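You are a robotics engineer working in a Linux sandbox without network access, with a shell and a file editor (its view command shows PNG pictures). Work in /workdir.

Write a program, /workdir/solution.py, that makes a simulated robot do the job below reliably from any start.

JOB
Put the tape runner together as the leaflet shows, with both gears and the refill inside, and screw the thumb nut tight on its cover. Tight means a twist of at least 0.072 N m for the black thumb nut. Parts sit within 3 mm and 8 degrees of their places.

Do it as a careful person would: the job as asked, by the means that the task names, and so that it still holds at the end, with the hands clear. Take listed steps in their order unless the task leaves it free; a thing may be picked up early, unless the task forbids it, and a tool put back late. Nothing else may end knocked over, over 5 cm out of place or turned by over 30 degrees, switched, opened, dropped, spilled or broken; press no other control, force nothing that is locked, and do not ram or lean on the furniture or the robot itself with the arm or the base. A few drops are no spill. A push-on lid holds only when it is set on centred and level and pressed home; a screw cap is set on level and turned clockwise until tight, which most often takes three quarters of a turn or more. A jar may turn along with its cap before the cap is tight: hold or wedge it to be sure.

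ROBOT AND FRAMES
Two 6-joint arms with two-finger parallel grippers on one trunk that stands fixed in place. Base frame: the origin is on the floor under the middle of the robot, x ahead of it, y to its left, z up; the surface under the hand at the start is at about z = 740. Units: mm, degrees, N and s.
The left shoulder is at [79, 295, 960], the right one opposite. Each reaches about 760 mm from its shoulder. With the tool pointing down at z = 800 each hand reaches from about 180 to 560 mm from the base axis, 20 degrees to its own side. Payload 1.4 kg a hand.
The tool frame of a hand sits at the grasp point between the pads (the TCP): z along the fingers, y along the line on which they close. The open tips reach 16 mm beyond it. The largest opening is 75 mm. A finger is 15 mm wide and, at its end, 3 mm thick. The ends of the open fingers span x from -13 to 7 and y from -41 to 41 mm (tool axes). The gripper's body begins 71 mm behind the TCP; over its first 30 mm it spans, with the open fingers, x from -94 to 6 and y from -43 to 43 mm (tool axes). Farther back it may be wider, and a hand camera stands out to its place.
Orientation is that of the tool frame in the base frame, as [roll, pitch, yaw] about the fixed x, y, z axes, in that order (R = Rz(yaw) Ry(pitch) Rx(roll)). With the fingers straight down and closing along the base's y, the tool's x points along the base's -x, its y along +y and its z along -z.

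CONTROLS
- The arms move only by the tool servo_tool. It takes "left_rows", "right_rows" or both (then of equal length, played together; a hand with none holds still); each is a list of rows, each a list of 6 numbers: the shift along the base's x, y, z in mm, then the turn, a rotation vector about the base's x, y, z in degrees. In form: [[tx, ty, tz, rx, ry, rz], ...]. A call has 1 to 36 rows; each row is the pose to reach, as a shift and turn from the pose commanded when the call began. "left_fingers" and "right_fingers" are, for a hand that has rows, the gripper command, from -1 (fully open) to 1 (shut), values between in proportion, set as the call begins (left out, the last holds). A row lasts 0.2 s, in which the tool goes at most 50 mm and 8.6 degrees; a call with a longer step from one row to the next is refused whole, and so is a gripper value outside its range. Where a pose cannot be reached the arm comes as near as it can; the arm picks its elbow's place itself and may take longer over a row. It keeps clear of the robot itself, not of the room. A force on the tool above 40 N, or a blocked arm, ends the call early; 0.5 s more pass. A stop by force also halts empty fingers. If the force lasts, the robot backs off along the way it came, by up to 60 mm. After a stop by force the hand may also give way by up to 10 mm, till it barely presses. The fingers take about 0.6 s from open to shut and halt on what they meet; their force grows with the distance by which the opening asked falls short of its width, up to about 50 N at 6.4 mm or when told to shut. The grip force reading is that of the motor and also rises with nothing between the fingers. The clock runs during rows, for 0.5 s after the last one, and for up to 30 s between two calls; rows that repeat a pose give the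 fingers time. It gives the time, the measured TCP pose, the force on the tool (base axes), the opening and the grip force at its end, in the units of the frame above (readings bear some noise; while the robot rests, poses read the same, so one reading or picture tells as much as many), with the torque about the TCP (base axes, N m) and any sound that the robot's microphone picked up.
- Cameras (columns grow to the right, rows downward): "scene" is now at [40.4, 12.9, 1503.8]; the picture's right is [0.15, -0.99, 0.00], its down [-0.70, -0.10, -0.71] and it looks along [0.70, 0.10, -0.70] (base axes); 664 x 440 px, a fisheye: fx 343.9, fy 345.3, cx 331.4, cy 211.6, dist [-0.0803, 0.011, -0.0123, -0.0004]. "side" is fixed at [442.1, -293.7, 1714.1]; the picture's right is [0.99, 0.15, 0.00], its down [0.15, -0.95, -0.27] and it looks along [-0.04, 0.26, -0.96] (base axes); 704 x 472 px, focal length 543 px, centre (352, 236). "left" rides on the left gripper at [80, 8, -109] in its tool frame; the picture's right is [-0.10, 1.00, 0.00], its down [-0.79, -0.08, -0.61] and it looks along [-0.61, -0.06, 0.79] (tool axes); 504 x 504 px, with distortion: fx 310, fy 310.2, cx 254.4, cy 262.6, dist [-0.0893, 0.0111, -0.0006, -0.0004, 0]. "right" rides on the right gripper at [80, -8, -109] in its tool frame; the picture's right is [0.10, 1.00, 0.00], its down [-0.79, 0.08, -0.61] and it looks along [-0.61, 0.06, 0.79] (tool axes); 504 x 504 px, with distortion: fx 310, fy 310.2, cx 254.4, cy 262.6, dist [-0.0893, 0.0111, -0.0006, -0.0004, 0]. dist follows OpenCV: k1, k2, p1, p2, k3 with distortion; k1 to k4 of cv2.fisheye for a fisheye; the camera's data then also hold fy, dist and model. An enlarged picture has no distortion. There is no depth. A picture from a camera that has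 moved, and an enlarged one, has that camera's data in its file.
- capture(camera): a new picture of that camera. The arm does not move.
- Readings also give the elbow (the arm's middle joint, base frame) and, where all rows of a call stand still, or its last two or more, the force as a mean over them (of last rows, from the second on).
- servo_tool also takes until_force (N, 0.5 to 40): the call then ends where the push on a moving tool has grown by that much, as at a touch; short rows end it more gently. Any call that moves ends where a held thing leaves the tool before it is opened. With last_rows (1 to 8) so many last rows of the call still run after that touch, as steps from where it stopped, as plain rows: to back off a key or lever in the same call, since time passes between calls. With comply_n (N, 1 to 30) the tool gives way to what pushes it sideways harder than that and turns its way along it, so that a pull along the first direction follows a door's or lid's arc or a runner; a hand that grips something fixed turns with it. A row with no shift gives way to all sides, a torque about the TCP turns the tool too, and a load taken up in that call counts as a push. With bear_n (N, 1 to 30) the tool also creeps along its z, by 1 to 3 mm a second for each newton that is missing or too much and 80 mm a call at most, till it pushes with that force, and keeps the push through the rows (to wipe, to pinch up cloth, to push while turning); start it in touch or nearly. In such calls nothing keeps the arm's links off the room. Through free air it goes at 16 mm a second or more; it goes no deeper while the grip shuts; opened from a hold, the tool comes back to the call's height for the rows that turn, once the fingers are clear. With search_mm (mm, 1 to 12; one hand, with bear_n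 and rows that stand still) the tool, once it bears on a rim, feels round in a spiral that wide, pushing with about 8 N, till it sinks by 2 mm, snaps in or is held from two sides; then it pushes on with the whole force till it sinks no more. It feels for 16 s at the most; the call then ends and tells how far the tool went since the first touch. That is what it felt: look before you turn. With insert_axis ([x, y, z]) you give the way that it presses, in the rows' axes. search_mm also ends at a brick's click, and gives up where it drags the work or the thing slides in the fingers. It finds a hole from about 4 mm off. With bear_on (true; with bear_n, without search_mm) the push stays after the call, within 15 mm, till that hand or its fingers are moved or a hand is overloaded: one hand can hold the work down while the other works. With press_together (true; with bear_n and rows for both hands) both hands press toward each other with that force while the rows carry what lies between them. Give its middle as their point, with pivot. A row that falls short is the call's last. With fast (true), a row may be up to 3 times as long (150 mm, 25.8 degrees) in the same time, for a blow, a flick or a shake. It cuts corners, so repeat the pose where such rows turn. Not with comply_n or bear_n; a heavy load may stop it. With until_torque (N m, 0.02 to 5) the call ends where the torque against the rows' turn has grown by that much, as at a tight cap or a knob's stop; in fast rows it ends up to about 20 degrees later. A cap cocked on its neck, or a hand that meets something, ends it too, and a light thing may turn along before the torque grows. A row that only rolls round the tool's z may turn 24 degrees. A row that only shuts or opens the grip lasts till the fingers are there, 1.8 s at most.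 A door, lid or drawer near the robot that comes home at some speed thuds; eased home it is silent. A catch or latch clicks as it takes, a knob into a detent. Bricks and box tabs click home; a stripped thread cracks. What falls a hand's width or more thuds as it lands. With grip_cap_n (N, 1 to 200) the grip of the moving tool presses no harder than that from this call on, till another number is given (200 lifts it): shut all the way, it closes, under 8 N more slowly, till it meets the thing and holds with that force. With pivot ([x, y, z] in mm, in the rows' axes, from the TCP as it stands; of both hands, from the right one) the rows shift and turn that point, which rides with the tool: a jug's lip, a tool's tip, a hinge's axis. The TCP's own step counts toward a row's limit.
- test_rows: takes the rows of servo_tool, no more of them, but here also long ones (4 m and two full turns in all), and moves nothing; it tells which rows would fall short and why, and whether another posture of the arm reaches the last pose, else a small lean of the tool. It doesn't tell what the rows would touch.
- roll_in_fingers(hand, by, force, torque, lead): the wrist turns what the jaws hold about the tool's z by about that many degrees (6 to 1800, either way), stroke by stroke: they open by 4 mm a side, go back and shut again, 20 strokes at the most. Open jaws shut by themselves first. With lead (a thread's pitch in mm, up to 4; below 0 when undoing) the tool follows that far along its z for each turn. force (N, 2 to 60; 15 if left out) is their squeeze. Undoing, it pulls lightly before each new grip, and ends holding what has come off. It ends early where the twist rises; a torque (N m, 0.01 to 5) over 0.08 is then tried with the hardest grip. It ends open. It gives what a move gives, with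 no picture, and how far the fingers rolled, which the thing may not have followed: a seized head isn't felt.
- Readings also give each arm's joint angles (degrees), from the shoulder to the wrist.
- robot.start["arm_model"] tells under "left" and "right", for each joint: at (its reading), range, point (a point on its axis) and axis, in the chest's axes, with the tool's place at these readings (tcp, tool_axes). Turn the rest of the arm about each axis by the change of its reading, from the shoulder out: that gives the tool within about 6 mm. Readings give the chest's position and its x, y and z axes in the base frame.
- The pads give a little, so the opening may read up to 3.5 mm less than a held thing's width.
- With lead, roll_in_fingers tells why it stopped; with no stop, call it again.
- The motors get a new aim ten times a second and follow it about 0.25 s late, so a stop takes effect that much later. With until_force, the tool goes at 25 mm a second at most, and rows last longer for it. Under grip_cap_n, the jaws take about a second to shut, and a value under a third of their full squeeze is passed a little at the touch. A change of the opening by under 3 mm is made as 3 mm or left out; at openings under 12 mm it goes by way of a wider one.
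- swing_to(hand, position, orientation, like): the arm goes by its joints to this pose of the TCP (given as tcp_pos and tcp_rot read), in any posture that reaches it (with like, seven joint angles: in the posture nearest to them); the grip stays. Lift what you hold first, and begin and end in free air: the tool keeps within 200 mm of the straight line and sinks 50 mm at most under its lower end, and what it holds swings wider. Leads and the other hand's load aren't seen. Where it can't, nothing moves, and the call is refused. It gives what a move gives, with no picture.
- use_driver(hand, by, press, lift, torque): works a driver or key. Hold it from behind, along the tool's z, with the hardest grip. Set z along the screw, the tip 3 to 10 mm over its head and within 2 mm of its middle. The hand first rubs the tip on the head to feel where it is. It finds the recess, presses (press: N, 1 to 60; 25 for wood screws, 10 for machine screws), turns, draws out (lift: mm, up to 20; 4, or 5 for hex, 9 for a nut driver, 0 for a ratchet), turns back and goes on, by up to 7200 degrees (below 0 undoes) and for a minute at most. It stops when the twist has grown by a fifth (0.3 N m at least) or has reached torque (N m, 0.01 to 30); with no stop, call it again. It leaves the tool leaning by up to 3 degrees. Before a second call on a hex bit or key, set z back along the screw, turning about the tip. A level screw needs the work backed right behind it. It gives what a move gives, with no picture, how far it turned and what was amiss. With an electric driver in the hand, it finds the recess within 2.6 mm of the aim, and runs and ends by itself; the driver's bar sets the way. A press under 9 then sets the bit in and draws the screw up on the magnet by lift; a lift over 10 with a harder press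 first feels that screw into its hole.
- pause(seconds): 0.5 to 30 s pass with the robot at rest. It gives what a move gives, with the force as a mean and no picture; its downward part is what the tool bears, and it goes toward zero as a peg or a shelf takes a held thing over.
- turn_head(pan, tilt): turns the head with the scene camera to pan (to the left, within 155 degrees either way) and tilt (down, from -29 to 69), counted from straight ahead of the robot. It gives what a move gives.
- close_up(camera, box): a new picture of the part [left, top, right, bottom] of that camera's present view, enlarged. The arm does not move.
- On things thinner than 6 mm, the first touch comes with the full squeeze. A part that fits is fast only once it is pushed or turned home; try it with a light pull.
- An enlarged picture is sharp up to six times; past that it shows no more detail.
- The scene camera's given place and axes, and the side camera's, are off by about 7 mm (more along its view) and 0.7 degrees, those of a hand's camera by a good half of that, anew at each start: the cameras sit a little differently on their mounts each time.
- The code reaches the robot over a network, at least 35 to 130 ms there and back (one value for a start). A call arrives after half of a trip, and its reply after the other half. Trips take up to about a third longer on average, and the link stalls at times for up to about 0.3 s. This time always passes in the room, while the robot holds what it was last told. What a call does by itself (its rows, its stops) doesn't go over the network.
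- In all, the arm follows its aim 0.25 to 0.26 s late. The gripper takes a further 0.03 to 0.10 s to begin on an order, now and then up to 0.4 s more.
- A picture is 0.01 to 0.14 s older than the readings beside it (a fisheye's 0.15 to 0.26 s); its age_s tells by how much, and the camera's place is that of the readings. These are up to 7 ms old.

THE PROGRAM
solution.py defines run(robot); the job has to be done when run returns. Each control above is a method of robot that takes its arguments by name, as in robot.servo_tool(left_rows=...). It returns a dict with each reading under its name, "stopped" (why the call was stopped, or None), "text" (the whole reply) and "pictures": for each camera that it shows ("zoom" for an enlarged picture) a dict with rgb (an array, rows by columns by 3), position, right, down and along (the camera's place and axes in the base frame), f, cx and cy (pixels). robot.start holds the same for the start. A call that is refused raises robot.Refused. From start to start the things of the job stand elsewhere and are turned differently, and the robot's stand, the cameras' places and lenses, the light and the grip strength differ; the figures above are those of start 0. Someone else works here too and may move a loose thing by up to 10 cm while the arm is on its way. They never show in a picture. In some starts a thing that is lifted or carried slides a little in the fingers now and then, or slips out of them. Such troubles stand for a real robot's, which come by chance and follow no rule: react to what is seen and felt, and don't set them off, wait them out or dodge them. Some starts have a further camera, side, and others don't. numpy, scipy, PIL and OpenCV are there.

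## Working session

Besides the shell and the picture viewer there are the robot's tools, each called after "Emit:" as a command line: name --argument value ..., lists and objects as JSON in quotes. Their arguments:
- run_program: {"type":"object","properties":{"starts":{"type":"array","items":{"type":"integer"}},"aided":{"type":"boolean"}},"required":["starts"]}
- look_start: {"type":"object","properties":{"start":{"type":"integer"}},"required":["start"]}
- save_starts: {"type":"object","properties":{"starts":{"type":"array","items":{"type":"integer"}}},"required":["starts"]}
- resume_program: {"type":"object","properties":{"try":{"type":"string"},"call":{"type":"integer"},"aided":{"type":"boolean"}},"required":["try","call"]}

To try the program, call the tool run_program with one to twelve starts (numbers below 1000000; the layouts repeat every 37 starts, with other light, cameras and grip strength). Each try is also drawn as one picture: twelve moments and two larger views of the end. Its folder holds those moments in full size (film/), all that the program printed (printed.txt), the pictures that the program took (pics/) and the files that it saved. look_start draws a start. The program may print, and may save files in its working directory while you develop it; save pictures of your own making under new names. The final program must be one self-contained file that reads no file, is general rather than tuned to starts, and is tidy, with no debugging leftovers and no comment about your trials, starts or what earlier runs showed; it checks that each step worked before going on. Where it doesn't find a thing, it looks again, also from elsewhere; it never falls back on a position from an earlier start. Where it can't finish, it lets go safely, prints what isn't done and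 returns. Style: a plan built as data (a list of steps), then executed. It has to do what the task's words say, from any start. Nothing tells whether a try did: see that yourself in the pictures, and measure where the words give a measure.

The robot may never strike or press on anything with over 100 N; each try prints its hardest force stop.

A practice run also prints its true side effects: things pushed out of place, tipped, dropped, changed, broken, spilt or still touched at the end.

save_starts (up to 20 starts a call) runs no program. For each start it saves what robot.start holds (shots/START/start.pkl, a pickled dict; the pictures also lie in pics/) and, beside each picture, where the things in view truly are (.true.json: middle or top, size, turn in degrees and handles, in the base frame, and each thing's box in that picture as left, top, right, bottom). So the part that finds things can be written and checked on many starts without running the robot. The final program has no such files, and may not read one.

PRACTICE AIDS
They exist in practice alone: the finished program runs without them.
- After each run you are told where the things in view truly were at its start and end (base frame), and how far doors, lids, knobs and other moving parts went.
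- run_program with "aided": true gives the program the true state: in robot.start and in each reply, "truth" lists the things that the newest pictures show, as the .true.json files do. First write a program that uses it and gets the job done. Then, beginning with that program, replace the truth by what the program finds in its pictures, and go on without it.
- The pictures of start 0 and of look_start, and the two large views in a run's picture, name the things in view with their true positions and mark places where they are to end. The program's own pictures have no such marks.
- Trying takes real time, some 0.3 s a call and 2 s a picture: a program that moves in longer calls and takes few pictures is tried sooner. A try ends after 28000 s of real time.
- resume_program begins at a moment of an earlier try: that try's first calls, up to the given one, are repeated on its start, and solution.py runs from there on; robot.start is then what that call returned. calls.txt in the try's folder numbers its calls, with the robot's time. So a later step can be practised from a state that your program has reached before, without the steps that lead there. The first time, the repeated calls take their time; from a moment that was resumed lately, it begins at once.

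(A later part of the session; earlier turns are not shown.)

```bash
cd /workdir; cat src/p8_job.py src/p9_run.py
```

```text
# ----------------------------------------------------------------------------- screwing

TIGHT = .15  # N m beyond the wrist's own friction: twice what the nut needs, and less than the grip passes on
PRESS = 18   # how far the command lies below the gripped nut, to keep the runner down between the cradle's pegs


def grip_nut(arm, grip):
    if np.linalg.norm(arm.settle(grip, 1.2, 1.5, 8)[:3]) > 4.5 or not 16 < arm.shut(NUT.grip_force) < 25:
        raise Trouble("the fingers missed the thumb nut")


class Screwing:
    """Turns a hand about the stud, in strokes that begin at one pose."""

    def __init__(self, bench, arm, aim, span):
        self.bench, self.arm, self.aim = bench, arm, aim
        self.span, self.turned, self.lead = span - 10, 0, 0

    def press(self, lead):
        self.arm.servo([self.arm.reach(raised(self.arm.tool(), self.lead - lead))] * REST)
        self.lead = lead

    def turn(self, angle, rest=0, leeway=12):
        """Turn clockwise, drawing the hand half way back to where it should be."""
        arm, stud = self.arm, pose(at=self.bench.shell[:3, 3])
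        if self.lead:
            self.aim = raised(self.aim, arm.tool()[2, 3] - self.aim[2, 3])
        frames = [stud @ pose(rot_z(-part)) @ invert(stud) @ self.aim
                  for part in np.linspace(0, angle, int(abs(angle) / 7.2) + 2)]
        path = [arm.reach(frame) for frame in frames]
        stopped = arm.servo(path[1:] + path[-1:] * rest, (arm.joints() + path[0]) / 2)["stopped"]
        self.aim, self.turned = frames[-1], self.turned + angle
        if stopped or np.linalg.norm(difference(self.aim, arm.tool())[:3]) > leeway:
            raise Trouble(f"the hand was hindered in turning the nut: {stopped or 'it left its path'}")

    def twist(self, readings=1):
        """The torque against a clockwise turn, as a mean."""
        values = [self.arm.reading("moment")[2]]
        while len(values) < readings:
            self.arm.link.call("pause", seconds=.5)
            values.append(self.arm.reading("moment")[2])
        return np.mean(values)

    def stroke(self):
        """Go through one stroke, yielding the twist after each step of it."""
        steps = int(np.ceil(self.span / 30))
        for _ in range(steps):
            if self.turned + self.span / steps > self.span + 1:
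                break
            self.turn(self.span / steps)
            yield self.twist()

    def rewind(self):
        """Let go of the nut and turn back, a little above it."""
        path = [self.arm.reach(raised(self.arm.tool(), rise)) for rise in [self.lead / 2] * 3 + [self.lead + 5] * 2]
        self.arm.servo(path, fingers=NUT.grip_width + 30)
        self.aim, self.lead = raised(self.aim, 5), 0
        self.turn(-self.turned, REST, 20)

    def runs_tight(self, grip, friction):
        """Grip the nut at this pose and turn it through a stroke; true once the twist has risen to stay."""
        grip_nut(self.arm, grip)
        along_pads = np.cross(grip[:3, 1], [0, 0, 1])
        self.aim = moved(grip, along_pads * (along_pads @ difference(self.arm.tool(), grip)[:3]))
        self.press(PRESS)
        for twist in self.stroke():
            if self.arm.reading("width") < 16:
                raise Trouble("the fingers slid off the thumb nut")
            if twist - friction > .7 * TIGHT:
                self.turn(7)
                if self.twist(4) - friction > TIGHT:
                    return True
        return False


# ------------------------------------------------------------------------------ the job

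class Job:
    def __init__(self, robot):
        self.link = Link(robot)
        self.arms = [Arm(self.link, name) for name in ("left", "right")]
        self.bench = Bench(self.link, self.arms)
        self.planner = Planner(self.bench)
        self.offered = {}  # for each part that has been lowered onto the shell, the arm that did it
        self.spins = itertools.cycle((0, 40, -40))

    def prepare(self, shell):
        self.bench.board = self.bench.shell = None
        self.bench.seek(shell)
        for arm in self.arms:
            calibrate(self.bench.use(arm), self.bench.shell)

    def locate(self, part):
        bench = self.bench
        bench.seek(part)
        plans = self.planner.plans(part)
        nearest = max(self.arms, key=lambda arm: arm.side * bench.places[part][1, 3])
        bench.inspect(plans[0][0] if plans else nearest, part)

    def pick(self, part):
        """Take the part up; returns the arm and whether the hold suits the shell."""
        bench, place = self.bench, self.bench.places[part]
        for arm, hold, direct in self.planner.plans(part)[:10]:
            above = place @ pose(at=(0, 0, part.height - part.grip_floor + 20)) @ hold.tool
            high = raised(above, max(0, BOARD_TOP + CARRY + 16 - above[2, 3]))
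            if arm.solve(above) is not None and arm.solve(high) is not None \
                    and bench.use(arm).can_take(high, above, place @ hold.tool):
                break
        else:
            raise Trouble(f"no hand can take the {part.name} where it lies")
        arm.travel(high)
        arm.open(hold.opening)
        arm.slide(above)
        picture = arm.picture(apply(place, part.points()), 8)
        place, quality = search(part, picture, [place], 8, trust((5, 5, 1.5), (1.5, 1.5, 5)))
        if quality < .4:
            bench.places[part] = None
            raise Trouble(f"the {part.name} has been moved")
        place = bench.note(part, place)
        goal = place @ hold.tool
        arm.slide(moved(goal, place[:3, 2] * (part.height - part.grip_floor + 4)))
        arm.settle(moved(goal, place[:3, 2] * (part.height - part.grip_floor + 4)), 1.2, 3, 3)
        arm.slide(raised(goal, 1), 5)
        if np.linalg.norm(arm.settle(goal, 1, 1)[:3]) > 3.5:
            raise Trouble(f"the fingers did not get round the {part.name}")
        if not -5 < arm.shut(part.grip_force) - part.grip_width < 3 + abs(hold.skew) / 3:
            raise Trouble(f"the fingers missed the {part.name}")
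        in_hand = invert(arm.tool()) @ place
        in_hand[1, 3] = 0
        arm.load = part, in_hand
        arm.rise(CARRY)
        bench.sight_load(arm)
        return arm, direct and np.isfinite(self.planner.seating(arm, part, invert(arm.load[1]))[0])

    def let_go(self, arm):
        part = arm.load[0]
        self.bench.places[part] = arm.tool() @ arm.load[1]
        arm.open(arm.reading("width") + 10)
        arm.slide(raised(arm.tool(), part.height + 6))
        arm.rise(CARRY)

    def lay_down(self, arm):
        """Lay the held part on the board, flat if that can be done, else as it hangs."""
        part, now = arm.load[0], arm.tool() @ arm.load[1]
        spots = self.planner.spots(part, self.planner.seating_holds(part))
        lowest = np.vstack([apply(now, part.points()), apply(arm.tool(), hand_points(part.grip_width + 10))])[:, 2].min()
        for foot in (now, levelled(now, lowest - 2)):
            tool = invert(foot) @ arm.tool()
            place = self.planner.staging(arm, part, tool, part.grip_width + 10, spots)[1]
            if place is not None:
                arm.travel(raised(place @ tool, CARRY + 3))
                arm.slide(raised(place @ tool, 3))
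                arm.settle(place @ tool, 3, 1, 4)
                return self.let_go(arm)
        raise Trouble(f"there is no room to lay the {part.name} down")

    def fetch(self, part):
        """Get the part into a hand, in a hold in which it can go onto the shell."""
        for _ in range(4):
            for arm in self.arms:
                if arm.load:
                    self.lay_down(arm)
            self.locate(part)
            arm, direct = self.pick(part)
            if direct:
                return arm
        raise Trouble(f"no hold on the {part.name} suits the shell")

    def line_up(self, arm):
        """Bring the held part just over its seat; returns the tool's goal and the room to turn there."""
        bench, part = self.bench, arm.load[0]
        cost, seat, span = self.planner.seating(arm, part, invert(arm.load[1]))
        if np.isinf(cost):
            raise Trouble(f"the hold on the {part.name} does not suit the shell")
        over = raised(bench.shell @ seat @ invert(arm.load[1]), CARRY + 3 - part.seat[2])
        aside = min((moved(over, over[:3, 1] * [side, side, 0]) for side in (75, -75)),
                    key=lambda frame: arm.strain(frame) + bench.crowding(frame, OPEN, part))
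        arm.travel(aside if np.isfinite(arm.strain(aside)) else over)
        bench.sight_shell(arm)
        arm.travel(over)
        arm.slide(raised(bench.shell @ seat @ invert(arm.load[1]), part.guide + 7))
        bench.sight_load(arm)
        bench.sight_shell(arm, 1)
        return bench.shell @ seat @ invert(arm.load[1]), span

    def lower(self, arm, goal, guide):
        """Lower the held part to the goal, feeling round wherever it catches; true if it got there."""
        arm.settle(raised(goal, guide + 4), .6, 2.5, 8, sink=5)
        lead, felt, offset = 0, 0, np.zeros(6)
        for _ in range(70):
            gap, before = difference(goal, arm.tool()), arm.tool()[2, 3]
            step, is_free = np.zeros(6), -gap[2] > guide + 1.5
            if lead < 9 + 8 * is_free:
                step = .5 * gap * (1 if -gap[2] > guide - 2 else .3)
                step[2] = -min(3, 11 + 8 * is_free - lead)
            elif -gap[2] < 1.5 or -gap[2] < 3 and felt >= 4:
                break
            elif felt == 30:
                return False
            else:
                felt += 1
                swing = min(1, .5 + felt / 16) * np.r_[4 * np.array(cos_sin(felt * 160)), 0, 0, 0, 2 * np.sin(felt * 2)]
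                step, offset = swing - offset + gap * [.25, .25, 0, .25, .25, .25], swing
            arm.nudge(step, 1 if step[2] else 3)
            sunk = before - arm.tool()[2, 3]
            lead = max(0, lead - sunk - step[2])
            if is_free and sunk > 1:
                lead = min(lead, 3)
        arm.nudge(np.r_[0, 0, .6 * lead, 0, 0, 0] - offset)
        return -gap[2] < 3

    def thread_takes(self, arm, goal, span):
        """Give the held nut a first turn and see whether it is on the thread; in doubt, whether it lifts the runner."""
        bench, screwing = self.bench, Screwing(self.bench, arm, goal, min(span, 130))
        screwing.press(PRESS - 4)
        list(screwing.stroke())
        screwing.press(3)
        if bench.sight_nut(arm) < ON_THREAD:
            return True
        low = arm.tool()
        arm.slide(raised(low, 20), 5)
        if bench.sight_shell(arm, 2, [NUT]) and bench.shell[2, 3] < BOARD_TOP + 4:
            return False
        self.lower(arm, low, 5)
        return True

    def insert(self, part):
        bench = self.bench
        arm = self.offered.get(part)
        if not arm or any(arm.load for arm in self.arms) or not bench.is_seated(arm, part, next(self.spins)):
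            arm = self.offered[part] = self.fetch(part)
            for _ in range(3):
                goal, span = self.line_up(arm)
                is_down = self.lower(arm, goal, part.guide)
                if self.thread_takes(arm, goal, span) if part is NUT else is_down:
                    break
                arm.rise(CARRY)
            else:
                raise Trouble(f"the {part.name} would not go on")
            self.let_go(arm)
            if not bench.is_seated(arm, part, 0):
                raise Trouble(f"the {part.name} is not in its place")
        bench.fitted.append(part)
        del bench.places[part]

    def nut_hold(self):
        """Where on the shell the nut is taken: low, so that the fingers have all of its height."""
        return pose(at=(0, 0, COVER_TOP + max(self.bench.nut_height - 2, -.5)))

    def cradle(self):
        """Carry the runner by its nut back between the pegs, or as far round as the hand gets."""
        bench, options = self.bench, []
        askew = bearing((invert(bench.board) @ bench.shell)[:, 0])
        for arm, hold, rest in itertools.product(self.arms, holds(NUT), (0, .5, .75)):
            grip, goal = (shell @ self.nut_hold() @ hold.tool for shell in (bench.shell, bench.board @ pose(rot_z(rest * askew))))
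            cost = sum(arm.strain(raised(frame, rise)) for frame in (grip, goal) for rise in (0, 20))
            options.append((cost + (hold.lean / 17) ** 2 + 40 * rest, arm, grip, goal))
        _, arm, grip, goal = min(options, key=lambda option: option[0])
        bench.use(arm).rise(CARRY + 4)
        arm.travel(raised(grip, 18))
        arm.open(NUT.grip_width + 30)
        grip_nut(arm, grip)
        arm.slide(raised(grip, 15))
        arm.slide(raised(goal, 12))
        self.lower(arm, goal, 5)
        arm.open(NUT.grip_width + 30)
        arm.rise(CARRY + 4)
        bench.shell = goal @ invert(grip) @ bench.shell
        bench.is_seated(arm, NUT, 0)

    def press_nose(self):
        """Rub the cover's nose down with the shut fingers, where it has ridden up on a peg or on the shell's lip."""
        bench = self.bench
        bench.shell = levelled(bench.shell, BOARD_TOP)
        arm, hold, seat, _ = self.planner.best_seating(NOSE)
        goal = bench.shell @ seat @ hold.tool
        bench.use(arm).rise(CARRY + 4)
        arm.travel(raised(goal, 22))
        arm.open(0)
        self.lower(arm, raised(goal, -2), 8)
        arm.rise(CARRY + 4)
        bench.is_seated(arm, NUT, 0)

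    def run_down(self):
        """Turn the nut stroke by stroke; true once it is tight, false if it or the runner is out of place."""
        bench = self.bench
        arm, hold, seat, span = self.planner.best_seating(NUT)
        screwing = Screwing(bench, arm, raised(bench.shell @ seat @ hold.tool, 16), span)
        bench.use(arm).travel(screwing.aim)
        friction = np.median(list(screwing.stroke()))
        is_tight = False
        for _ in range(4500 // span):
            screwing.rewind()
            height = bench.sight_nut(arm)
            if is_tight and height < 1.8:
                return True
            if height > ON_STUD or not bench.is_cradled():
                return False
            is_tight = screwing.runs_tight(bench.shell @ self.nut_hold() @ pose(seat[:3, :3]) @ hold.tool, friction)
        raise Trouble("the thumb nut does not get tight on the cover")

    def tighten(self, nut):
        bench = self.bench
        remedies = itertools.cycle((self.press_nose, self.cradle))
        for _ in range(10):
            if bench.nut_height > ON_STUD and nut in bench.fitted:
                bench.fitted.remove(nut)
            if nut not in bench.fitted:
                self.insert(nut)
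            if not bench.is_over_cradle():
                self.cradle()
            elif not bench.is_cradled():
                next(remedies)()
            elif self.run_down():
                return
        raise Trouble("the runner does not stay in its cradle, or the nut on its stud")

    def clear(self, _):
        for arm in self.arms:
            if arm.load:
                self.lay_down(arm)
            arm.park()

    def recover(self):
        """After trouble: give up a part that has left the fingers or may be on the thread; get the hands up."""
        for arm in self.arms:
            if arm.load:
                part, gap = arm.load[0], difference(arm.tool() @ arm.load[1], self.bench.seat_of(NUT))
                if arm.has_lost() or part is NUT and np.hypot(*gap[:2]) < 6 and gap[2] < 7:
                    self.bench.places[part] = arm.load = None
            if not arm.parked:
                if not arm.load:
                    arm.open(arm.reading("width") + 10)
                arm.rise(CARRY + 4)
                if not arm.load:
                    arm.open()


PLAN = [
    ("find the shell and calibrate the arms", Job.prepare, SHELL),
    ("put the red gear on the tall stud", Job.insert, RED_GEAR),
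    ("put the blue gear on the short post", Job.insert, BLUE_GEAR),
    ("put the refill over both hubs", Job.insert, REFILL),
    ("put the cover on", Job.insert, COVER),
    ("start the thumb nut on the stud", Job.insert, NUT),
    ("screw the thumb nut tight", Job.tighten, NUT),
]
STAND_DOWN = ("let go and take the hands clear", Job.clear, None)
ATTEMPTS = 6


def carry_out(job, title, action, part):
    """Try a step until its own checks pass; false if they never do."""
    for _ in range(ATTEMPTS):
        try:
            action(job, part)
            return True
        except Trouble as trouble:
            print(f"Trying to {title}: {trouble}.")
        try:
            job.recover()
        except Trouble as trouble:
            print(f"Getting the hands up: {trouble}.")
    return False


def run(robot):
    job = Job(robot)
    undone = list(itertools.dropwhile(lambda step: carry_out(job, *step), PLAN))
    if not carry_out(job, *STAND_DOWN):
        undone.append(STAND_DOWN)
    if undone:
        print("Not done: " + "; ".join(title for title, _, _ in undone) + ".")
    else:
        print("The tape runner is together and its thumb nut is tight.")
```

```bash
cd /workdir; cat src/p4_arm.py src/p5_calibration.py
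```

```text
# --------------------------------------------------------------------------------- arms

DOWN = np.diag([-1., 1., -1.])
TOOL_OFFSET = np.array([44, 0, 166.3])
UPPER_ARM, FOREARM, WRIST = 264, np.array([245, 0, 60]), np.array([0, 0, -74])
LOWEST, HIGHEST = np.array([-100, -60, 24, -85, 20, -116]), np.array([100, 100, 142, 85, 160, 116])
PARKED = np.array([-43, 7, 115, 58, 90, 0])
PLAY = np.array([.125, .03, 0, .03, .06, 0])  # by how much each link trails its motor
OPEN = 75
REST = 4  # still rows after which the arm has stopped creeping
GRIPPER_BODY = np.array(list(itertools.product((-94, -44, 6), (-43, 0, 43), (-71, -130))))
CAMERA_BODY = np.array(list(itertools.product((60, 100), (-30, 0, 30), (-92, -128))))


def forward(side, q):
    """Tool pose at the six joint angles; side is 1 for the left arm and -1 for the right."""
    swing, pitch = rot_z(-side * q[0]), rot_y(q[1] + q[2] + q[3] - 180)
    wrist = [20, 0, 0] + rot_y(q[1]) @ [0, 0, UPPER_ARM] + rot_y(q[1] + q[2] - 90) @ FOREARM + pitch @ WRIST
    rotation = swing @ pitch @ rot_x(side * (q[4] - 90)) @ rot_z(side * q[5]) @ DOWN
    return pose(rotation, [60, 300 * side, 960] + swing @ wrist + rotation @ TOOL_OFFSET)


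def inverse(side, goal):
    """Joint angles for a tool pose, or None beyond the arm's length."""
    wrist = goal[:3, 3] - goal[:3, :3] @ TOOL_OFFSET - [60, 300 * side, 960]
    swing = bearing(wrist)
    local = rot_z(-swing) @ goal[:3, :3] @ DOWN
    roll, pitch = np.degrees(np.arcsin(np.clip(-local[1, 2], -1, 1))), bearing(local[[2, 0], 2])
    out, _, up = [np.hypot(*wrist[:2]) - 20, 0, wrist[2]] - rot_y(pitch) @ WRIST
    forearm = np.linalg.norm(FOREARM)
    cosine = (out ** 2 + up ** 2 - UPPER_ARM ** 2 - forearm ** 2) / (2 * UPPER_ARM * forearm)
    if abs(cosine) > 1:
        return None
    bend = np.arccos(cosine)
    shoulder = bearing([up, out]) - bearing([UPPER_ARM + forearm * cosine, forearm * np.sin(bend)])
    elbow = np.degrees(bend) + bearing(FOREARM[::2])
    return np.array([-side * swing, shoulder, elbow, pitch + 180 - shoulder - elbow, 90 + side * roll,
                     side * bearing(local[1, [1, 0]])])


def finger_hulls(width):
    """Convex pieces of both fingers, in the tool's frame."""
    sections = ((16, -4.5, 7, 3), (-2, -19.5, 7, 5.5), (-40, -50, 7, 24))  # z, x from, x to, thickness
    return [np.array([[x, side * (width / 2 + y), z] for z, back, front, thickness in pair
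                      for x in (back, front) for y in (0, thickness)])
            for side in (1, -1) for pair in (sections[:2], sections[1:])]


def hand_points(width):
    """Corners of the fingers, the gripper's body and the camera, in the tool's frame."""
    return np.vstack(finger_hulls(width) + [GRIPPER_BODY, CAMERA_BODY])


class Link:
    """The robot's controls, with the newest readings."""

    def __init__(self, robot):
        self.robot, self.readings = robot, robot.start

    def call(self, control, **arguments):
        try:
            reply = getattr(self.robot, control)(**arguments)
        except self.robot.Refused as refusal:
            raise Trouble(f"{control} was refused: {refusal}") from refusal
        if "left_tcp_pos" in reply:
            self.readings = reply
        return reply

    def close_up(self, camera, box):
        return self.call("close_up", camera=camera, box=box)["pictures"]["zoom"]


class Arm:
    """One arm.  Its poses are true ones: the readings, corrected by the calibration."""

    def __init__(self, link, name):
        self.link, self.name, self.side = link, name, 1 if name == "left" else -1
        self.lens = link.readings["pictures"][name]
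        self.drawn_mount = invert(self.read_pose()) @ camera_pose(self.lens)
        self.adopt(np.zeros(18))
        self.slack = np.zeros(6)
        self.parked = False
        self.load = None  # (part, its pose in the tool's frame) while something is held

    def adopt(self, errors):
        """Take on joint zero errors and the errors of the camera's mount and of the base."""
        self.zero = errors[:6]
        self.mount = moved(self.drawn_mount, errors[6:9], errors[9:12])
        shoulder = pose(at=(60, 300 * self.side, 960))
        self.base = moved(shoulder, errors[12:15], errors[15:18]) @ invert(shoulder)

    def reading(self, name):
        return np.array(self.link.readings[f"{self.name}_{name}"])

    def read_pose(self):
        return pose(Rotation.from_euler("xyz", self.reading("tcp_rot"), degrees=True).as_matrix(),
                    self.reading("tcp_pos"))

    def joints(self):
        q = inverse(self.side, self.read_pose())
        return (self.reading("joint angles")[[0, 1, 3, 4, 5, 6]] if q is None else q) + self.slack

    def tool(self, q=None):
        return self.base @ forward(self.side, (self.joints() if q is None else q) + self.zero)

    def solve(self, goal):
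        q = inverse(self.side, invert(self.base) @ goal)
        if q is None or (q - self.zero < LOWEST).any() or (q - self.zero > HIGHEST).any():
            return None
        return q - self.zero

    def reach(self, goal):
        q = self.solve(goal)
        if q is None:
            raise Trouble(f"a pose is beyond the {self.name} arm's reach")
        return q

    def strain(self, goal):
        """How near a pose takes the joints to their ends, or the hand to the chest; infinite if too near."""
        q = self.solve(goal)
        if q is None:
            return np.inf
        ahead = min(apply(invert(self.base) @ goal, self.mount[:3, 3])[0] - 159,
                    apply(forward(self.side, q), GRIPPER_BODY)[:, 0].min() - 172)
        margin = np.r_[np.minimum(q - LOWEST, HIGHEST - q) / [1, 1, 1.3, 1, 1, .8], ahead]
        cost = np.maximum(0, 2 - margin / 10) ** 2 + np.maximum(0, 4 - margin / 2.5) ** 2
        return np.inf if margin.min() < 1.5 else cost.sum()

    def azimuth(self, point):
        return bearing(np.array(point[:2]) - [60, 300 * self.side])

    def rows(self, path, start=None):
        start = forward(self.side, self.joints() if start is None else start)
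        return [difference(forward(self.side, q), start).tolist() for q in path]

    def has_lost(self):
        return self.reading("width") < self.load[0].grip_width - 6

    def servo(self, path, start=None, fingers=None, **options):
        """Shift the command as from the start to these joint angles, keeping track of the joints' play."""
        if fingers is not None:
            options[f"{self.name}_fingers"] = float(1 - 2 * min(fingers, OPEN) / OPEN)
        links = self.joints()
        reply = self.link.call("servo_tool", **{f"{self.name}_rows": self.rows(path, start)}, **options)
        motors = self.joints() - self.slack
        for q in path:
            links = np.where(np.abs(q - motors) > 1.2, q, links)
        self.slack = np.clip(links - motors, -PLAY, PLAY)
        if self.load and self.has_lost():
            raise Trouble(f"the {self.load[0].name} slipped out of the fingers")
        return reply

    def follow(self, waypoints, step=30):
        """Go through joint waypoints in rows of limited length."""
        path, q = [], self.joints()
        for waypoint in waypoints:
            gap = difference(forward(self.side, waypoint), forward(self.side, q))
            count = int(max(np.linalg.norm(gap[:3]) / step, np.linalg.norm(gap[3:]) / 7,
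                            np.abs(waypoint - q).max() / 9)) + 1
            path += list(np.linspace(q, waypoint, count + 1)[1:])
            q = waypoint
        for first in range(0, len(path), 18):
            reply = self.servo(path[first:first + 18] + path[-1:] * REST * (first + 18 >= len(path)))
            if reply["stopped"]:
                raise Trouble(f"the {self.name} arm was stopped: {reply['stopped']}")
        if np.linalg.norm(difference(self.tool(q), self.tool())[:3]) > 25:
            raise Trouble(f"the {self.name} arm fell short")

    def route(self, goal, start, level=False):
        """Waypoints that take the TCP straight to the goal; if level, nothing dips on the way."""
        end, first = self.reach(goal), self.tool(start)
        points = hand_points(self.reading("width"))
        if self.load:
            points = np.vstack([points, apply(self.load[1], self.load[0].points())])
        floor = min(apply(frame, points)[:, 2].min() for frame in (first, goal))
        waypoints = []
        for share in np.linspace(0, 1, 2 + int(max(np.abs(end - start).max() / 6.5,
                                                   np.linalg.norm(goal[:3, 3] - first[:3, 3]) / 28)))[1:]:
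            blend = start + share * (end - start)
            frame = pose(self.tool(blend)[:3, :3], first[:3, 3] + share * (goal[:3, 3] - first[:3, 3]))
            q = self.solve(raised(frame, level * max(0, floor - apply(frame, points)[:, 2].min())))
            waypoints.append(blend if q is None else q)
        return waypoints

    def gate(self, q):
        """The drawn-in posture from which the arm comes out of, or goes back to, its parking place."""
        return np.r_[np.clip(q[0], PARKED[0], 15), PARKED[1:]]

    def way_to(self, goal):
        if not self.parked or self.solve(goal) is None:
            return self.route(goal, self.joints(), level=True)
        gate = self.gate(self.solve(goal))
        return [gate] + self.route(goal, gate, level=True)

    def can_take(self, *goals):
        """Whether the robot agrees that the arm gets to these poses, clear of its own body."""
        path = self.way_to(goals[0])
        for goal in goals[1:]:
            path += self.route(goal, path[-1])
        path = path[::-(1 + len(path) // 34)][::-1]
        return "fall short" not in self.link.call("test_rows", **{f"{self.name}_rows": self.rows(path)})["text"]

    def travel(self, goal):
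        path, self.parked = self.way_to(goal), False
        self.follow(path)

    def slide(self, goal, step=10):
        self.follow(self.route(goal, self.joints()), step)

    def rise(self, height):
        """Go straight up till the fingers and their load are at least this high over the board."""
        points = apply(self.load[1], self.load[0].points()) if self.load else hand_points(OPEN)
        for _ in range(3):
            missing = BOARD_TOP + height - apply(self.tool(), points)[:, 2].min()
            if missing > 1:
                lifts = [moved(self.tool(), rot_z(self.azimuth(self.tool()[:3, 3])) @ [-back, 0, missing + 5])
                         for back in (0, 3, 8, 20, 40)]
                self.slide(next((lift for lift in lifts if self.solve(lift) is not None), lifts[0]), 15)

    def park(self):
        if not self.parked:
            self.rise(45)
            gate = self.gate(self.joints())
            self.follow(self.route(self.tool(gate), self.joints(), level=True) + [PARKED], 40)
            self.parked = True

    def nudge(self, step, rows=1):
        """One small move of the command: a shift and a rotation vector."""
        q = inverse(self.side, invert(self.base) @ moved(self.tool(), step[:3], step[3:]))
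        if q is None:
            raise Trouble(f"the {self.name} arm is at the end of its reach")
        return self.servo(list(np.linspace(self.joints(), q - self.zero, rows + 1)[1:]))

    def settle(self, goal, sideways=.8, upright=1.2, tries=6, sink=np.inf):
        """Work off what the joints' friction leaves between the tool and the goal, unless it sinks too far."""
        for _ in range(tries):
            gap = difference(goal, self.tool())
            if gap[2] > sink or np.hypot(*gap[:2]) < sideways and abs(gap[2]) < upright and np.linalg.norm(gap[3:]) < .9:
                break
            self.nudge(np.clip(.85 * gap, -5, 5))
        return difference(goal, self.tool())

    def open(self, width=OPEN):
        self.load = None
        self.servo([self.joints()], fingers=width)

    def shut(self, force):
        if self.servo([self.joints()] * 2, fingers=0, grip_cap_n=force)["stopped"]:
            raise Trouble("the fingers caught on something as they shut")
        return self.reading("width")

    def picture(self, points, margin=0):
        """An enlarged picture of these points and a margin round them, with the fingers masked."""
        camera = self.tool() @ self.mount
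        points = np.vstack([points + camera[:3, :2] @ [margin * k, margin * k] for k in (1, -1)])
        data = self.link.close_up(self.name, box_round(self.lens, camera, points))
        fingers = [apply(self.tool(), hull) for hull in finger_hulls(self.reading("width"))]
        return Picture(data, self.tool() @ self.mount).hide(fingers)

    def viewpoints(self, target, spin=0, roll=0, lean=5, clearance=45):
        """Tool poses, the best first, from which the camera has the target in front of the fingers."""
        options = []
        for more, height in itertools.product((0, 10, 20, 30, -15), (0, 30, 70)):
            rotation = rot_z(self.azimuth(target)) @ rot_y(-lean - more) @ rot_x(roll) @ rot_z(spin) @ DOWN
            z = BOARD_TOP + clearance + height - (hand_points(OPEN) @ rotation[2]).min()
            offset = rotation @ self.mount[:3, 3]
            for row in (-.3, 0):
                ray = rotation @ self.mount[:3, :3] @ [0, row, 1]
                if ray[2] < -.42:
                    frame = pose(rotation, target + ray * (z + offset[2] - target[2]) / ray[2] - offset)
                    options.append((self.strain(frame) + abs(more) / 12 + height / 30 + 2 * row, len(options), frame))
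        return [frame for cost, _, frame in sorted(options) if np.isfinite(cost)]

    def go_to_see(self, target, **manner):
        for frame in self.viewpoints(target, **manner)[:4]:
            if self.can_take(frame):
                self.travel(frame)
                return True
        return False


# -------------------------------------------------------------------------- calibration

CALIBRATION_VIEWS = (dict(lean=10, clearance=70), dict(spin=-85, clearance=55), dict(spin=-45, lean=20, roll=18),
                     dict(lean=32), dict(spin=45, lean=20, roll=-18), dict(spin=85), dict(lean=12))
SPARE_VIEWS = (dict(spin=-25, lean=25), dict(spin=25, lean=25), dict(spin=-60, lean=10, clearance=70),
               dict(spin=60, lean=10, clearance=70))
ERROR_SPREAD = np.array([.5, 1, 1, 4, 3, 3] + [5] * 3 + [.4] * 3 + [20] * 3 + [.6, .6, 3])


def tip_point(side, width):
    return np.array([7, side * (width / 2 + 2), 16])


def solve_errors(arm, shell, sightings, tips):
    """Give the arm the errors that best explain its sightings of the shell and of its finger tips."""
    middle = pose(at=(20, 0, 10))

    def misses(errors):
        arm.adopt(errors)
        parts = [errors / ERROR_SPREAD]
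        for q, seen in sightings:
            parts.append(difference(arm.tool(q) @ arm.mount @ seen @ middle, shell @ middle) / np.repeat([.6, .25], 3))
        for point, ray in tips:
            seen = apply(invert(arm.mount), point)
            parts.append((seen[:2] - ray * seen[2]) / .15)
        return np.concatenate(parts)

    result = least_squares(misses, np.zeros(18), loss="soft_l1", x_scale=ERROR_SPREAD)
    return np.sqrt(np.mean(misses(result.x)[18:] ** 2))


def sight_tips(arm):
    """Rays to the tips of the open fingers, in the camera's frame."""
    tips = []
    for side in (1, -1):
        point = tip_point(side, arm.reading("width"))
        picture = arm.picture(apply(arm.tool(), [point]), 22)
        flank = [point + [-4, across, -down] for across in np.arange(-6, 7, 1.5) for down in (8, 12)]
        pixel = finger_tip(picture, apply(arm.tool(), flank))
        if pixel is not None and np.linalg.norm(pixel - picture.project(apply(arm.tool(), point))) < picture.f / 25:
            tips.append((point, (pixel - picture.centre) / picture.f))
    return tips


def calibrate(arm, shell):
    """Look at the shell from several sides and work out the arm's and the camera's errors."""
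    sightings, tips, misfit = [], [], np.inf
    for index, manner in enumerate(CALIBRATION_VIEWS + SPARE_VIEWS):
        if index >= len(CALIBRATION_VIEWS) and len(sightings) >= 6 and len(tips) == 2 and misfit < 1.5:
            break
        if not arm.go_to_see(apply(shell, SHELL.middle()), **manner):
            continue
        reach = 50 if not sightings else 25 if len(sightings) < 3 else 12
        picture = arm.picture(apply(shell, SHELL.points()), reach)
        guesses = [moved(shell, picture.camera[:3, 2] * depth) for depth in (0, -reach / 3, reach / 3)]
        place, quality = search(SHELL, picture, guesses, reach, trust(40, 10), (-6, -3, 0, 3, 6))
        if quality < .5:
            continue
        sightings.append((arm.joints(), invert(picture.camera) @ place))
        if len(tips) < 2 and len(sightings) >= 4:
            tips = sight_tips(arm)
        misfit = solve_errors(arm, shell, sightings, tips)
    if len(sightings) < 4 or misfit > 3:
        raise Trouble(f"the {arm.name} arm could not be calibrated")
```

```bash
cd /workdir; cat src/p6_bench.py; cat dev/dbg.py
```

```text
# ---------------------------------------------------------------------------- the bench

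CARRY = 36        # height over the board at which parts are carried, clear of the stud
MAP_CELLS = np.stack(np.meshgrid(np.arange(150, 820), np.arange(-520, 540), BOARD_TOP + 6, indexing="ij"), -1)[:, :, 0]
HEAD_ANGLES = ((0, 58), (20, 48), (-20, 48), (0, 67))


class Bench:
    """Where the shell and the parts are, and how they are found."""

    def __init__(self, link, arms):
        self.link, self.arms = link, arms
        self.board = self.shell = None  # the shell as it first lay in its cradle, and as it was last seen
        self.places = dict.fromkeys((RED_GEAR, BLUE_GEAR, REFILL, COVER, NUT))
        self.fitted = []
        self.nut_height = np.inf        # over the cover

    def use(self, arm):
        for other in self.arms:
            if other is not arm:
                other.park()
        return arm

    def seat_of(self, part):
        return self.shell @ pose(at=part.seat)

    def is_over_cradle(self):
        gap = difference(self.shell, self.board)
        return np.hypot(*gap[:2]) < 8 and abs(gap[5]) < 7

    def is_cradled(self):
        return self.is_over_cradle() and tilt_of(self.shell) < 2 and apply(self.shell, NOSE.seat)[2] < BOARD_TOP + COVER_TOP + 2.5

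    def things(self, but=None):
        """The shell and all parts whose places are known."""
        things = [(part, self.seat_of(part)) for part in [SHELL] + self.fitted] + list(self.places.items())
        return [(part, place) for part, place in things if part is not but and place is not None]

    def beyond_board(self, points):
        """How far points lie outside the board, along and across it."""
        return np.abs(apply(invert(self.board), points)[..., :2] - BOARD_MIDDLE) - BOARD_HALF

    def crowding(self, frame, width, ignoring):
        """Cost of how near the hand comes to things at this pose; infinite if it meets one."""
        points = apply(frame, hand_points(width))
        if (points[:, 2] < BOARD_TOP + 1 - BOARD_THICKNESS * (self.beyond_board(points).max(1) > 2)).any():
            return np.inf
        low = points[points[:, 2] < BOARD_TOP + CARRY]
        for part, place in self.things(ignoring):
            near = low[np.linalg.norm(low - place[:3, 3], axis=1) < 110]
            if len(near) and part.distance(apply(invert(place), near)).min() < 2 * (part in self.places):
                return np.inf
        local = apply(invert(self.board), points)
        return max(0, (local[:, 1] - .45 * (local[:, 2] + BOARD_THICKNESS)).max() - LEAFLET_FOOT + 15) / 6

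    def where_to_seek(self, part):
        """The cells of the map in which a part may lie."""
        x, y = MAP_CELLS[..., 0], MAP_CELLS[..., 1]
        if part is SHELL:
            return (x > 185) & (x < 680) & (abs(y) < 330)
        local = apply(invert(self.board), MAP_CELLS)
        cells = (x > 185) & (self.beyond_board(MAP_CELLS).max(-1) < 170) & (local[..., 1] < LEAFLET_FOOT + 20)
        if part is NUT and COVER not in self.fitted:
            cells &= SHELL.distance(local * [1, 1, 0] + [0, 0, 1]) > 3
        return cells

    def identify(self, part, top_view, in_view, close_up):
        """Of the patches in a top view that could be the part, the one whose close-up fits it best."""
        fits = []
        for cell in blobs(top_view, part, in_view & self.where_to_seek(part), 3):
            guess = pose(at=(*MAP_CELLS[cell][:2], BOARD_TOP))
            reach = part.span() - part.radius + 20
            picture = close_up(apply(guess, [[-reach, 0, 0], [reach, 0, 0], [0, -reach, 0], [0, reach, 0]]))
            tilt = .3 if part is SHELL else 8
            fits.append(search(part, picture, [guess], .8 * part.radius, trust((50, 50, .3), (tilt, tilt, 50)),
                               (0,) if part.round else range(0, 360, 8)))
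            if fits[-1][1] > .72:
                break
        place, quality = best_of(fits)
        return place if quality > .25 else None

    def survey(self, head):
        """Take the arms out of the head camera's view and find the shell and the loose parts with it."""
        for arm in self.arms:
            arm.park()
        self.link.call("turn_head", pan=head[0], tilt=head[1])
        lens = self.link.call("capture", camera="scene")["pictures"]["scene"]

        def close_up(points):
            data = self.link.close_up("scene", box_round(lens, camera_pose(lens), points))
            return Picture(data, camera_pose(data))

        halves = [close_up(half[::60, ::48].reshape(-1, 3)).map(half) for half in np.array_split(MAP_CELLS, 2, axis=1)]
        top_view, in_view = (np.hstack(pair) for pair in zip(*halves))
        if self.board is None:
            place = self.identify(SHELL, top_view, in_view, close_up)
            if place is None:
                return
            self.board = self.shell = levelled(place, BOARD_TOP)
        for part in self.places:
            self.places[part] = self.identify(part, top_view, in_view, close_up)

    def scan(self, part):
        """Seek a part with the hand cameras, from above each stretch of the board."""
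        for along, across in itertools.product((0, -170, 170), (-60, 60)):
            target = apply(self.board, (*(BOARD_MIDDLE + [along, across]), 0))
            arm = self.use(max(self.arms, key=lambda arm: arm.side * target[1]))
            if arm.go_to_see(target, clearance=130):
                self.places[part] = self.identify(part, *arm.picture(target[None], 400).map(MAP_CELLS), arm.picture)
                if self.places[part] is not None:
                    return

    def seek(self, part):
        """Find a part whose place is not known, looking from ever other places."""
        for head in HEAD_ANGLES:
            if self.shell is None or part is not SHELL and self.places[part] is None:
                self.survey(head)
        if self.shell is not None and part is not SHELL and self.places[part] is None:
            self.scan(part)
        if self.shell is None or part is not SHELL and self.places[part] is None:
            raise Trouble(f"the {part.name} is not in sight")

    def resting_poses(self, part, place):
        """Ways in which a part seen about here may lie: flat, on the shell, or tipped over the board's edge."""
        level = levelled(place, BOARD_TOP)
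        points = apply(level, part.points())
        beyond = self.beyond_board(points)
        guesses = [level] if beyond.max(1).min() < 12 else []
        if beyond.max(1).min() > -12:
            guesses.append(raised(level, -BOARD_THICKNESS))
        middle = pose(at=part.middle())
        if SHELL.distance(apply(invert(self.shell), points)).min() < 5:
            tilts = [(0, 0, 0)] + [(*tilt, 0) for tilt in arc(0, 24 if part.round else 10, 6)[:, :2]]
            guesses += [moved(level @ middle, (0, 0, height), tilt) @ invert(middle)
                        for height in (7, 15, 23) for tilt in tilts]
        outward = np.sign(apply(invert(self.board), level[:3, 3])[:2] - BOARD_MIDDLE)
        for axis in (0, 1):
            if beyond[:, axis].min() < 12 and beyond[:, axis].max() > -12:
                hinge = np.cross([0, 0, 1], self.board[:3, axis] * outward[axis])
                guesses += [moved(level @ middle, (0, 0, -2), hinge * tilt) @ invert(middle)
                            for tilt in ((22, 42) if part.round else (10, 20))]
        return guesses

    def note(self, part, place):
        self.places[part] = place if tilt_of(place) > 2.5 else levelled(place)
        return self.places[part]

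    def inspect(self, arm, part):
        """Measure a loose part with a hand camera, from a second side if need be."""
        rough = self.places[part]
        for spin in (0, 45, -45):
            if self.use(arm).go_to_see(apply(rough, part.middle()), spin=spin):
                picture = arm.picture(apply(rough, part.points()), 18)
                place, quality = search(part, picture, [rough] + self.resting_poses(part, rough), 20,
                                        trust((30, 30, 5), (6, 6, 20)), (0,) if part.round else (-10, -5, 0, 5, 10))
                if quality > .5:
                    return self.note(part, place)
                if quality < .2:
                    break
        self.places[part] = None
        raise Trouble(f"the {part.name} is not where it was seen")

    def sight_shell(self, arm, doubt=3, also=()):
        """Measure where the shell has got to, past the parts on it or by its cover; the nut may have taken it along."""
        mark = COVER if COVER in self.fitted else SHELL
        prior = levelled(self.shell, BOARD_TOP) @ pose(at=mark.seat)
        picture = arm.picture(apply(prior, mark.points()), 6)
        covering = [(part, self.seat_of(part)) for part in self.fitted + list(also) if mark is SHELL or part is NUT]
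        if arm.load:
            covering.append((arm.load[0], arm.tool() @ arm.load[1]))
        for part, place in covering:
            picture.hide([apply(place, points) for points in part.shell_points()], 2)
        stiffness = trust((doubt, doubt, .5), (.3, .3, doubt / 2))
        place, quality = fit_near(mark, picture, prior, stiffness)
        if quality < .7:
            place, quality = better((place, quality), search(mark, picture, [prior], 6, stiffness, (-3, 0, 3)))
        if quality < .6 and NUT in also:
            guesses = [self.seat_of(COVER), self.board @ pose(at=COVER.seat)] + [raised(prior, z) for z in (0, 5, 14)]
            astray = search(COVER, arm.picture(prior[None, :3, 3], 90), guesses, 14, trust((8, 8, 4), (5, 5, 20)),
                            range(0, 360, 8))
            place, quality = better((place, quality), astray)
        if quality > .45:
            self.shell = place @ invert(pose(at=mark.seat))
        return quality > .45

    def sight_nut(self, arm):
        """How high over the cover the nut stands on the stud; infinite if it is not seen there."""
        has_cover = self.sight_shell(arm, 2, [NUT])
        foot = self.shell @ pose(at=(0, 0, COVER_TOP))
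        picture = arm.picture(apply(self.seat_of(NUT), NUT.points()), 12)
        guesses = [foot @ pose(at=(0, 0, height)) for height in (0, 2.5, 5, 7.5, 10, 13)]
        place, quality = best_of(refine(NUT_ON_COVER, picture, guess, guess, trust((.4, .4, 3), (.5, .5, 5)))
                                 for guess in guesses)
        self.nut_height = place[2, 3] - foot[2, 3] if has_cover and quality > .22 else np.inf
        return self.nut_height

    def sight_load(self, arm):
        """Measure how the held part sits in the fingers, which keep it square to their line."""
        part, hold = arm.load
        expected, line = arm.tool() @ hold, arm.tool()[:3, 1]
        axes = np.column_stack([np.cross(line, expected[:3, 2]), line, expected[:3, 2]])
        picture = arm.picture(apply(expected, part.points()), 8)
        fit = fit_near(part, picture, expected, trust((2, .8, 1.2), (.5, 2.5, 5), axes))
        if fit[1] < .65:
            pinch = pose(at=apply(arm.tool(), [1, 0, 12]))
            guesses = [moved(pinch, turn=line * swing) @ invert(pinch) @ expected for swing in (0, 10, -10, 22, -22)]
            slid = search(part, picture, guesses, 8, trust((5, 1.5, 4), (.8, 8, 20), axes),
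                          (0,) if part.round else range(-35, 36, 5))
            fit = better(fit, slid)
        if fit[1] < .3:
            raise Trouble(f"the {part.name} cannot be made out in the fingers")
        arm.load = part, invert(arm.tool()) @ fit[0]

    def is_seated(self, arm, part, spin):
        """Look whether the part is in its seat; if it is not, note where it lies."""
        self.use(arm).open()
        if not arm.go_to_see(apply(self.seat_of(part), part.middle()), spin=spin, lean=20 * (part is NUT),
                             clearance=CARRY + 6):
            raise Trouble(f"the {arm.name} arm gets no view of the shell")
        released, self.places[part] = self.places.get(part), None
        if part is NUT:
            return self.sight_nut(arm) < ON_STUD
        self.sight_shell(arm, also=[part])
        seat = self.seat_of(part)
        picture = arm.picture(apply(seat, part.points()), 12)
        picture.hide([apply(self.shell, [(*point[:2], z) for point in arc(0, 3, 8)
                                         for z in (part.seat[2] + part.height, SHELL.height)])], .5)
        guesses = [seat, raised(seat, 4)] + [released] * (released is not None)
        home, astray = fit_near(part, picture, seat, trust((2, 2, 1), (1, 1, 3))), \
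            search(part, picture, guesses, 5, trust((2, 2, 3), 4))
        place, quality = home if home[1] > astray[1] - .05 else astray
        if quality < .35:
            return False
        self.note(part, place)
        gap = difference(place, seat)
        return np.hypot(*gap[:2]) < 4.5 and abs(gap[2]) < 2 and tilt_of(invert(seat) @ place) < 3 \
            and (part.round or abs(gap[5]) < 7)


"""Development wrapper: logs fits, moves and truth, and saves the job's state for resuming."""
import sys, time, pickle, traceback, functools, inspect, os
sys.path.insert(0,'/workdir')
import numpy as np, cv2
import main as M
np.set_printoptions(precision=1,suppress=True,linewidth=200)
LOG=open('dbg.txt','w');FITS=[];S=dict(n=0,truth={},depth=0,t0=time.time(),job=None)
NAMES={'shell':'grey runner shell','red gear':'large red gear','blue gear':'small blue gear','refill':'tape refill','cover':'teal runner cover','thumb nut':'black thumb nut'}
def log(*a): print(f"[{S['n']}]",*a,file=LOG,flush=True)
def ps(P): return 'None' if P is None else f"{P[:3,3]} yaw {M.bearing(P[:,0]):.1f} tilt {M.tilt_of(P):.1f}"
class Rob:
    def __init__(s,r): s.r=r;s.start=r.start;s.Refused=r.Refused
    def __getattr__(s,name):
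        f=getattr(s.r,name)
        def g(**kw):
            S['n']+=1;r=f(**kw)
            if r.get('pictures'):
                S['truth']={t['name']:t for t in r.get('truth',[])}
            if r.get('stopped'): log('  STOP',r['stopped'])
            for k in r:
                if 'sound' in k or 'heard' in k: log('  SOUND',k,r[k])
            if name=='test_rows' and 'fall short' in r['text']: log('  TEST',r['text'][:170])
            return r
        return g
_P=M.Picture.__init__
def pinit(s,data,camera):
    _P(s,data,camera);s.data=data;s.n=S['n'];s.truth=S['truth']
M.Picture.__init__=pinit
PICS={}
def wrapfit(name):
    f=getattr(M,name)
    def g(part,pic,*a,**k):
        S['depth']+=1
        try: r=f(part,pic,*a,**k)
        finally: S['depth']-=1
        if not S['depth']:
            who=inspect.stack()[1].function;t=pic.truth.get(NAMES[part.name])
            log(f'  {who} {part.name} q={r[1]:.2f}',ps(r[0]),f"| true mid-est {np.array(t['centre'])-M.apply(r[0],part.middle())} yaw {t['yaw']} tilt {t['tilt']}" if t else '')
            if pic.n not in PICS: PICS[pic.n]=dict(png=cv2.imencode('.png',pic.data['rgb'])[1],data={k:v for k,v in pic.data.items() if k!='rgb'},camera=pic.camera,truth=pic.truth)
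            FITS.append(dict(fn=name,who=who,part=part.name,n=pic.n,hidden=np.packbits(pic.hidden),a=a,k=k,r=r))
        return r
    setattr(M,name,g)
wrapfit('search');wrapfit('fit_near')
_ref=M.refine

def wrap(cls,name,before=None,after=None):
    f=getattr(cls,name)
    @functools.wraps(f)
    def g(*a,**k):
        if before: before(*a,**k)
        r=f(*a,**k)
        if after: after(r,*a,**k)
        return r
    setattr(cls,name,g)
def nm(a): return [getattr(x,'name','') for x in a if hasattr(x,'name')]
for n in [n for n in vars(M.Job) if not n.startswith('_') and n not in('use','nut_hold')]:
    wrap(M.Job,n,before=lambda s,*a,n=n,**k:log(n,nm(a),f"t={time.time()-S['t0']:.0f}"))
wrap(M,'solve_errors',after=lambda r,arm,sh,si,tips:log(f'  cal {arm.name} n={len(si)} tips={len(tips)} misfit {r:.2f} zero',arm.zero,'mount',arm.mount[:3,3],'base',arm.base[:3,3]))
wrap(M.Arm,'settle',after=lambda r,*a,**k:log('  settle',r))
wrap(M.Arm,'shut',after=lambda r,*a,**k:log('  shut',r))
wrap(M.Planner,'plans',after=lambda r,s,p:log('  plans',len(r),[(a.name,round(M.bearing(-h.tool[:,0])),h.lean,h.skew,d) for a,h,d in r[:2]]))
wrap(M.Bench,'sight_load',after=lambda r,s,arm:log('  in hand',arm.load[1][:3,3],'up',np.degrees(arm.load[1][:2,2]),'x',np.degrees(arm.load[1][1,0]).round(1)))
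TRACE={'on':False}
wrap(M.Arm,'nudge',after=lambda r,arm,step,*a,**k:TRACE['on'] and log('    nudge',step,'->',(M.difference(arm.tool(),TRACE['goal'])),arm.reading('ft_force')))
def lo(s,arm,goal,*a): TRACE.update(on=True,goal=goal)
wrap(M.Job,'lower',before=lo,after=lambda r,*a:(TRACE.update(on=False),log('  lower ->',r)))
PARTS={p.name:p for p in (M.SHELL,M.RED_GEAR,M.BLUE_GEAR,M.REFILL,M.COVER,M.NUT)}
def snapshot(job,title):
    b=job.bench
    st=dict(nut_height=b.nut_height,shell=b.shell,board=b.board,offered={p.name:a.name for p,a in job.offered.items()},places={p.name:v for p,v in b.places.items()},fitted=[p.name for p in b.fitted],
        arms=[dict(zero=a.zero,mount=a.mount,base=a.base,drawn_mount=a.drawn_mount,slack=a.slack,parked=a.parked,lens=a.lens,load=a.load and (a.load[0].name,a.load[1])) for a in job.arms])
    pickle.dump(st,open(f"state_{S['n']}.pkl",'wb'));log('STATE',title)
def restore(robot,path):
    st=pickle.load(open(path,'rb'));R=Rob(robot);S['n']=int(path.split('_')[-1][:-4])
    R.start=dict(robot.start,pictures={n:a['lens'] for n,a in zip(('left','right'),st['arms'])})
    job=M.Job(R);b=job.bench;b.shell=st['shell'];b.nut_height=st.get('nut_height',5);b.board=st.get('board',st['shell']);job.offered={PARTS[k]:job.arms[v=='right'] for k,v in st.get('offered',{}).items()};b.places={PARTS[k]:v for k,v in st['places'].items()};b.fitted=[PARTS[k] for k in st['fitted']]
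    for a,d in zip(job.arms,st['arms']):
        a.__dict__.update(d);a.load=d['load'] and (PARTS[d['load'][0]],d['load'][1])
    return job
M.PLAN[:]=[(t,(lambda job,part,f=f,t=t:(getattr(job,f.__name__)(part),snapshot(job,t))[0]),p) for t,f,p in M.PLAN]
def guarded(fn):
    try: fn()
    except Exception:
        log(traceback.format_exc()[-700:]);print(traceback.format_exc()[-200:])
    finally:
        log('END',f"t={time.time()-S['t0']:.0f}");pickle.dump(dict(fits=FITS,pics=PICS),open('fits.pkl','wb'))
def run(robot): guarded(lambda:M.run(Rob(robot)))
_T=M.Trouble.__init__
def tinit(s,*a): _T(s,*a);log('TROUBLE',*a)
M.Trouble.__init__=tinit
def resume(robot,path,first,last=99,attempts=None):
    def go():
        job=restore(robot,path)
        if attempts: M.ATTEMPTS=attempts
        for step in M.PLAN[first:last]:
            if not M.carry_out(job,*step): break
        M.carry_out(job,*M.STAND_DOWN)
    guarded(go)
def _hold(s,force):
    T=s.tool();log('HOLD',f"{s.name[0]}{M.bearing(-T[:,0]):.0f}/{M.tilt_of(T@M.pose(M.DOWN)):.0f}")
wrap(M.Arm,'shut',before=lambda s,force,*a,**k:_hold(s,force))

wrap(M.Bench,'is_seated',after=lambda r,s,arm,part,*a:log('  SEATED',part.name,r))
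for n in ('survey','scan'): wrap(M.Bench,n,after=lambda r,s,*a,n=n:log(n.upper(),nm(a) or a,[p.name for p,v in s.places.items() if v is None]))
_sn=M.Bench.sight_nut
def sight_nut(s,arm):
    keep=[];f=M.refine
    def g(part,pic,*a,**k):
        r=f(part,pic,*a,**k)
        if part is M.NUT_ON_COVER: keep.append((r[1],pic,r,a))
        return r
    M.refine=g
    try: h=_sn(s,arm)
    finally: M.refine=f
    q,pic,r,a=max(keep,key=lambda k:k[0]);t=pic.truth.get('black thumb nut');c=pic.truth.get('teal runner cover')
    PICS[pic.n]=dict(png=cv2.imencode('.png',pic.data['rgb'])[1],data={k:v for k,v in pic.data.items() if k!='rgb'},camera=pic.camera,truth=pic.truth)
    FITS.append(dict(fn='refine',who='sight_nut',part='thumb nut',n=pic.n,hidden=np.packbits(pic.hidden),a=a,k={},r=r))
    log(f'  NUT h={h:.1f} q={q:.2f}',t and (t['centre'],t['yaw'],t['tilt']),c and (c['centre'],c['yaw'],c['tilt']))
    return h
M.Bench.sight_nut=sight_nut
wrap(M.Screwing,'twist',after=lambda r,s,*a:log(f'    twist {r:.3f} {a or ""} at {s.turned:.0f}',M.difference(s.arm.tool(),s.aim)[:3],s.arm.reading('width'),s.arm.reading('ft_force')))
wrap(M.Screwing,'runs_tight',after=lambda r,s,g,fr:r and log(f'  TIGHT friction {fr:.3f}'))
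wrap(M.Screwing,'__init__',after=lambda r,s,b,arm,aim,span:log('  SCREW',arm.name,span,f'lean {M.tilt_of(aim@M.pose(M.DOWN)):.0f}'))
wrap(M.Job,'thread_takes',after=lambda r,*a:log('  TAKES',r))
```

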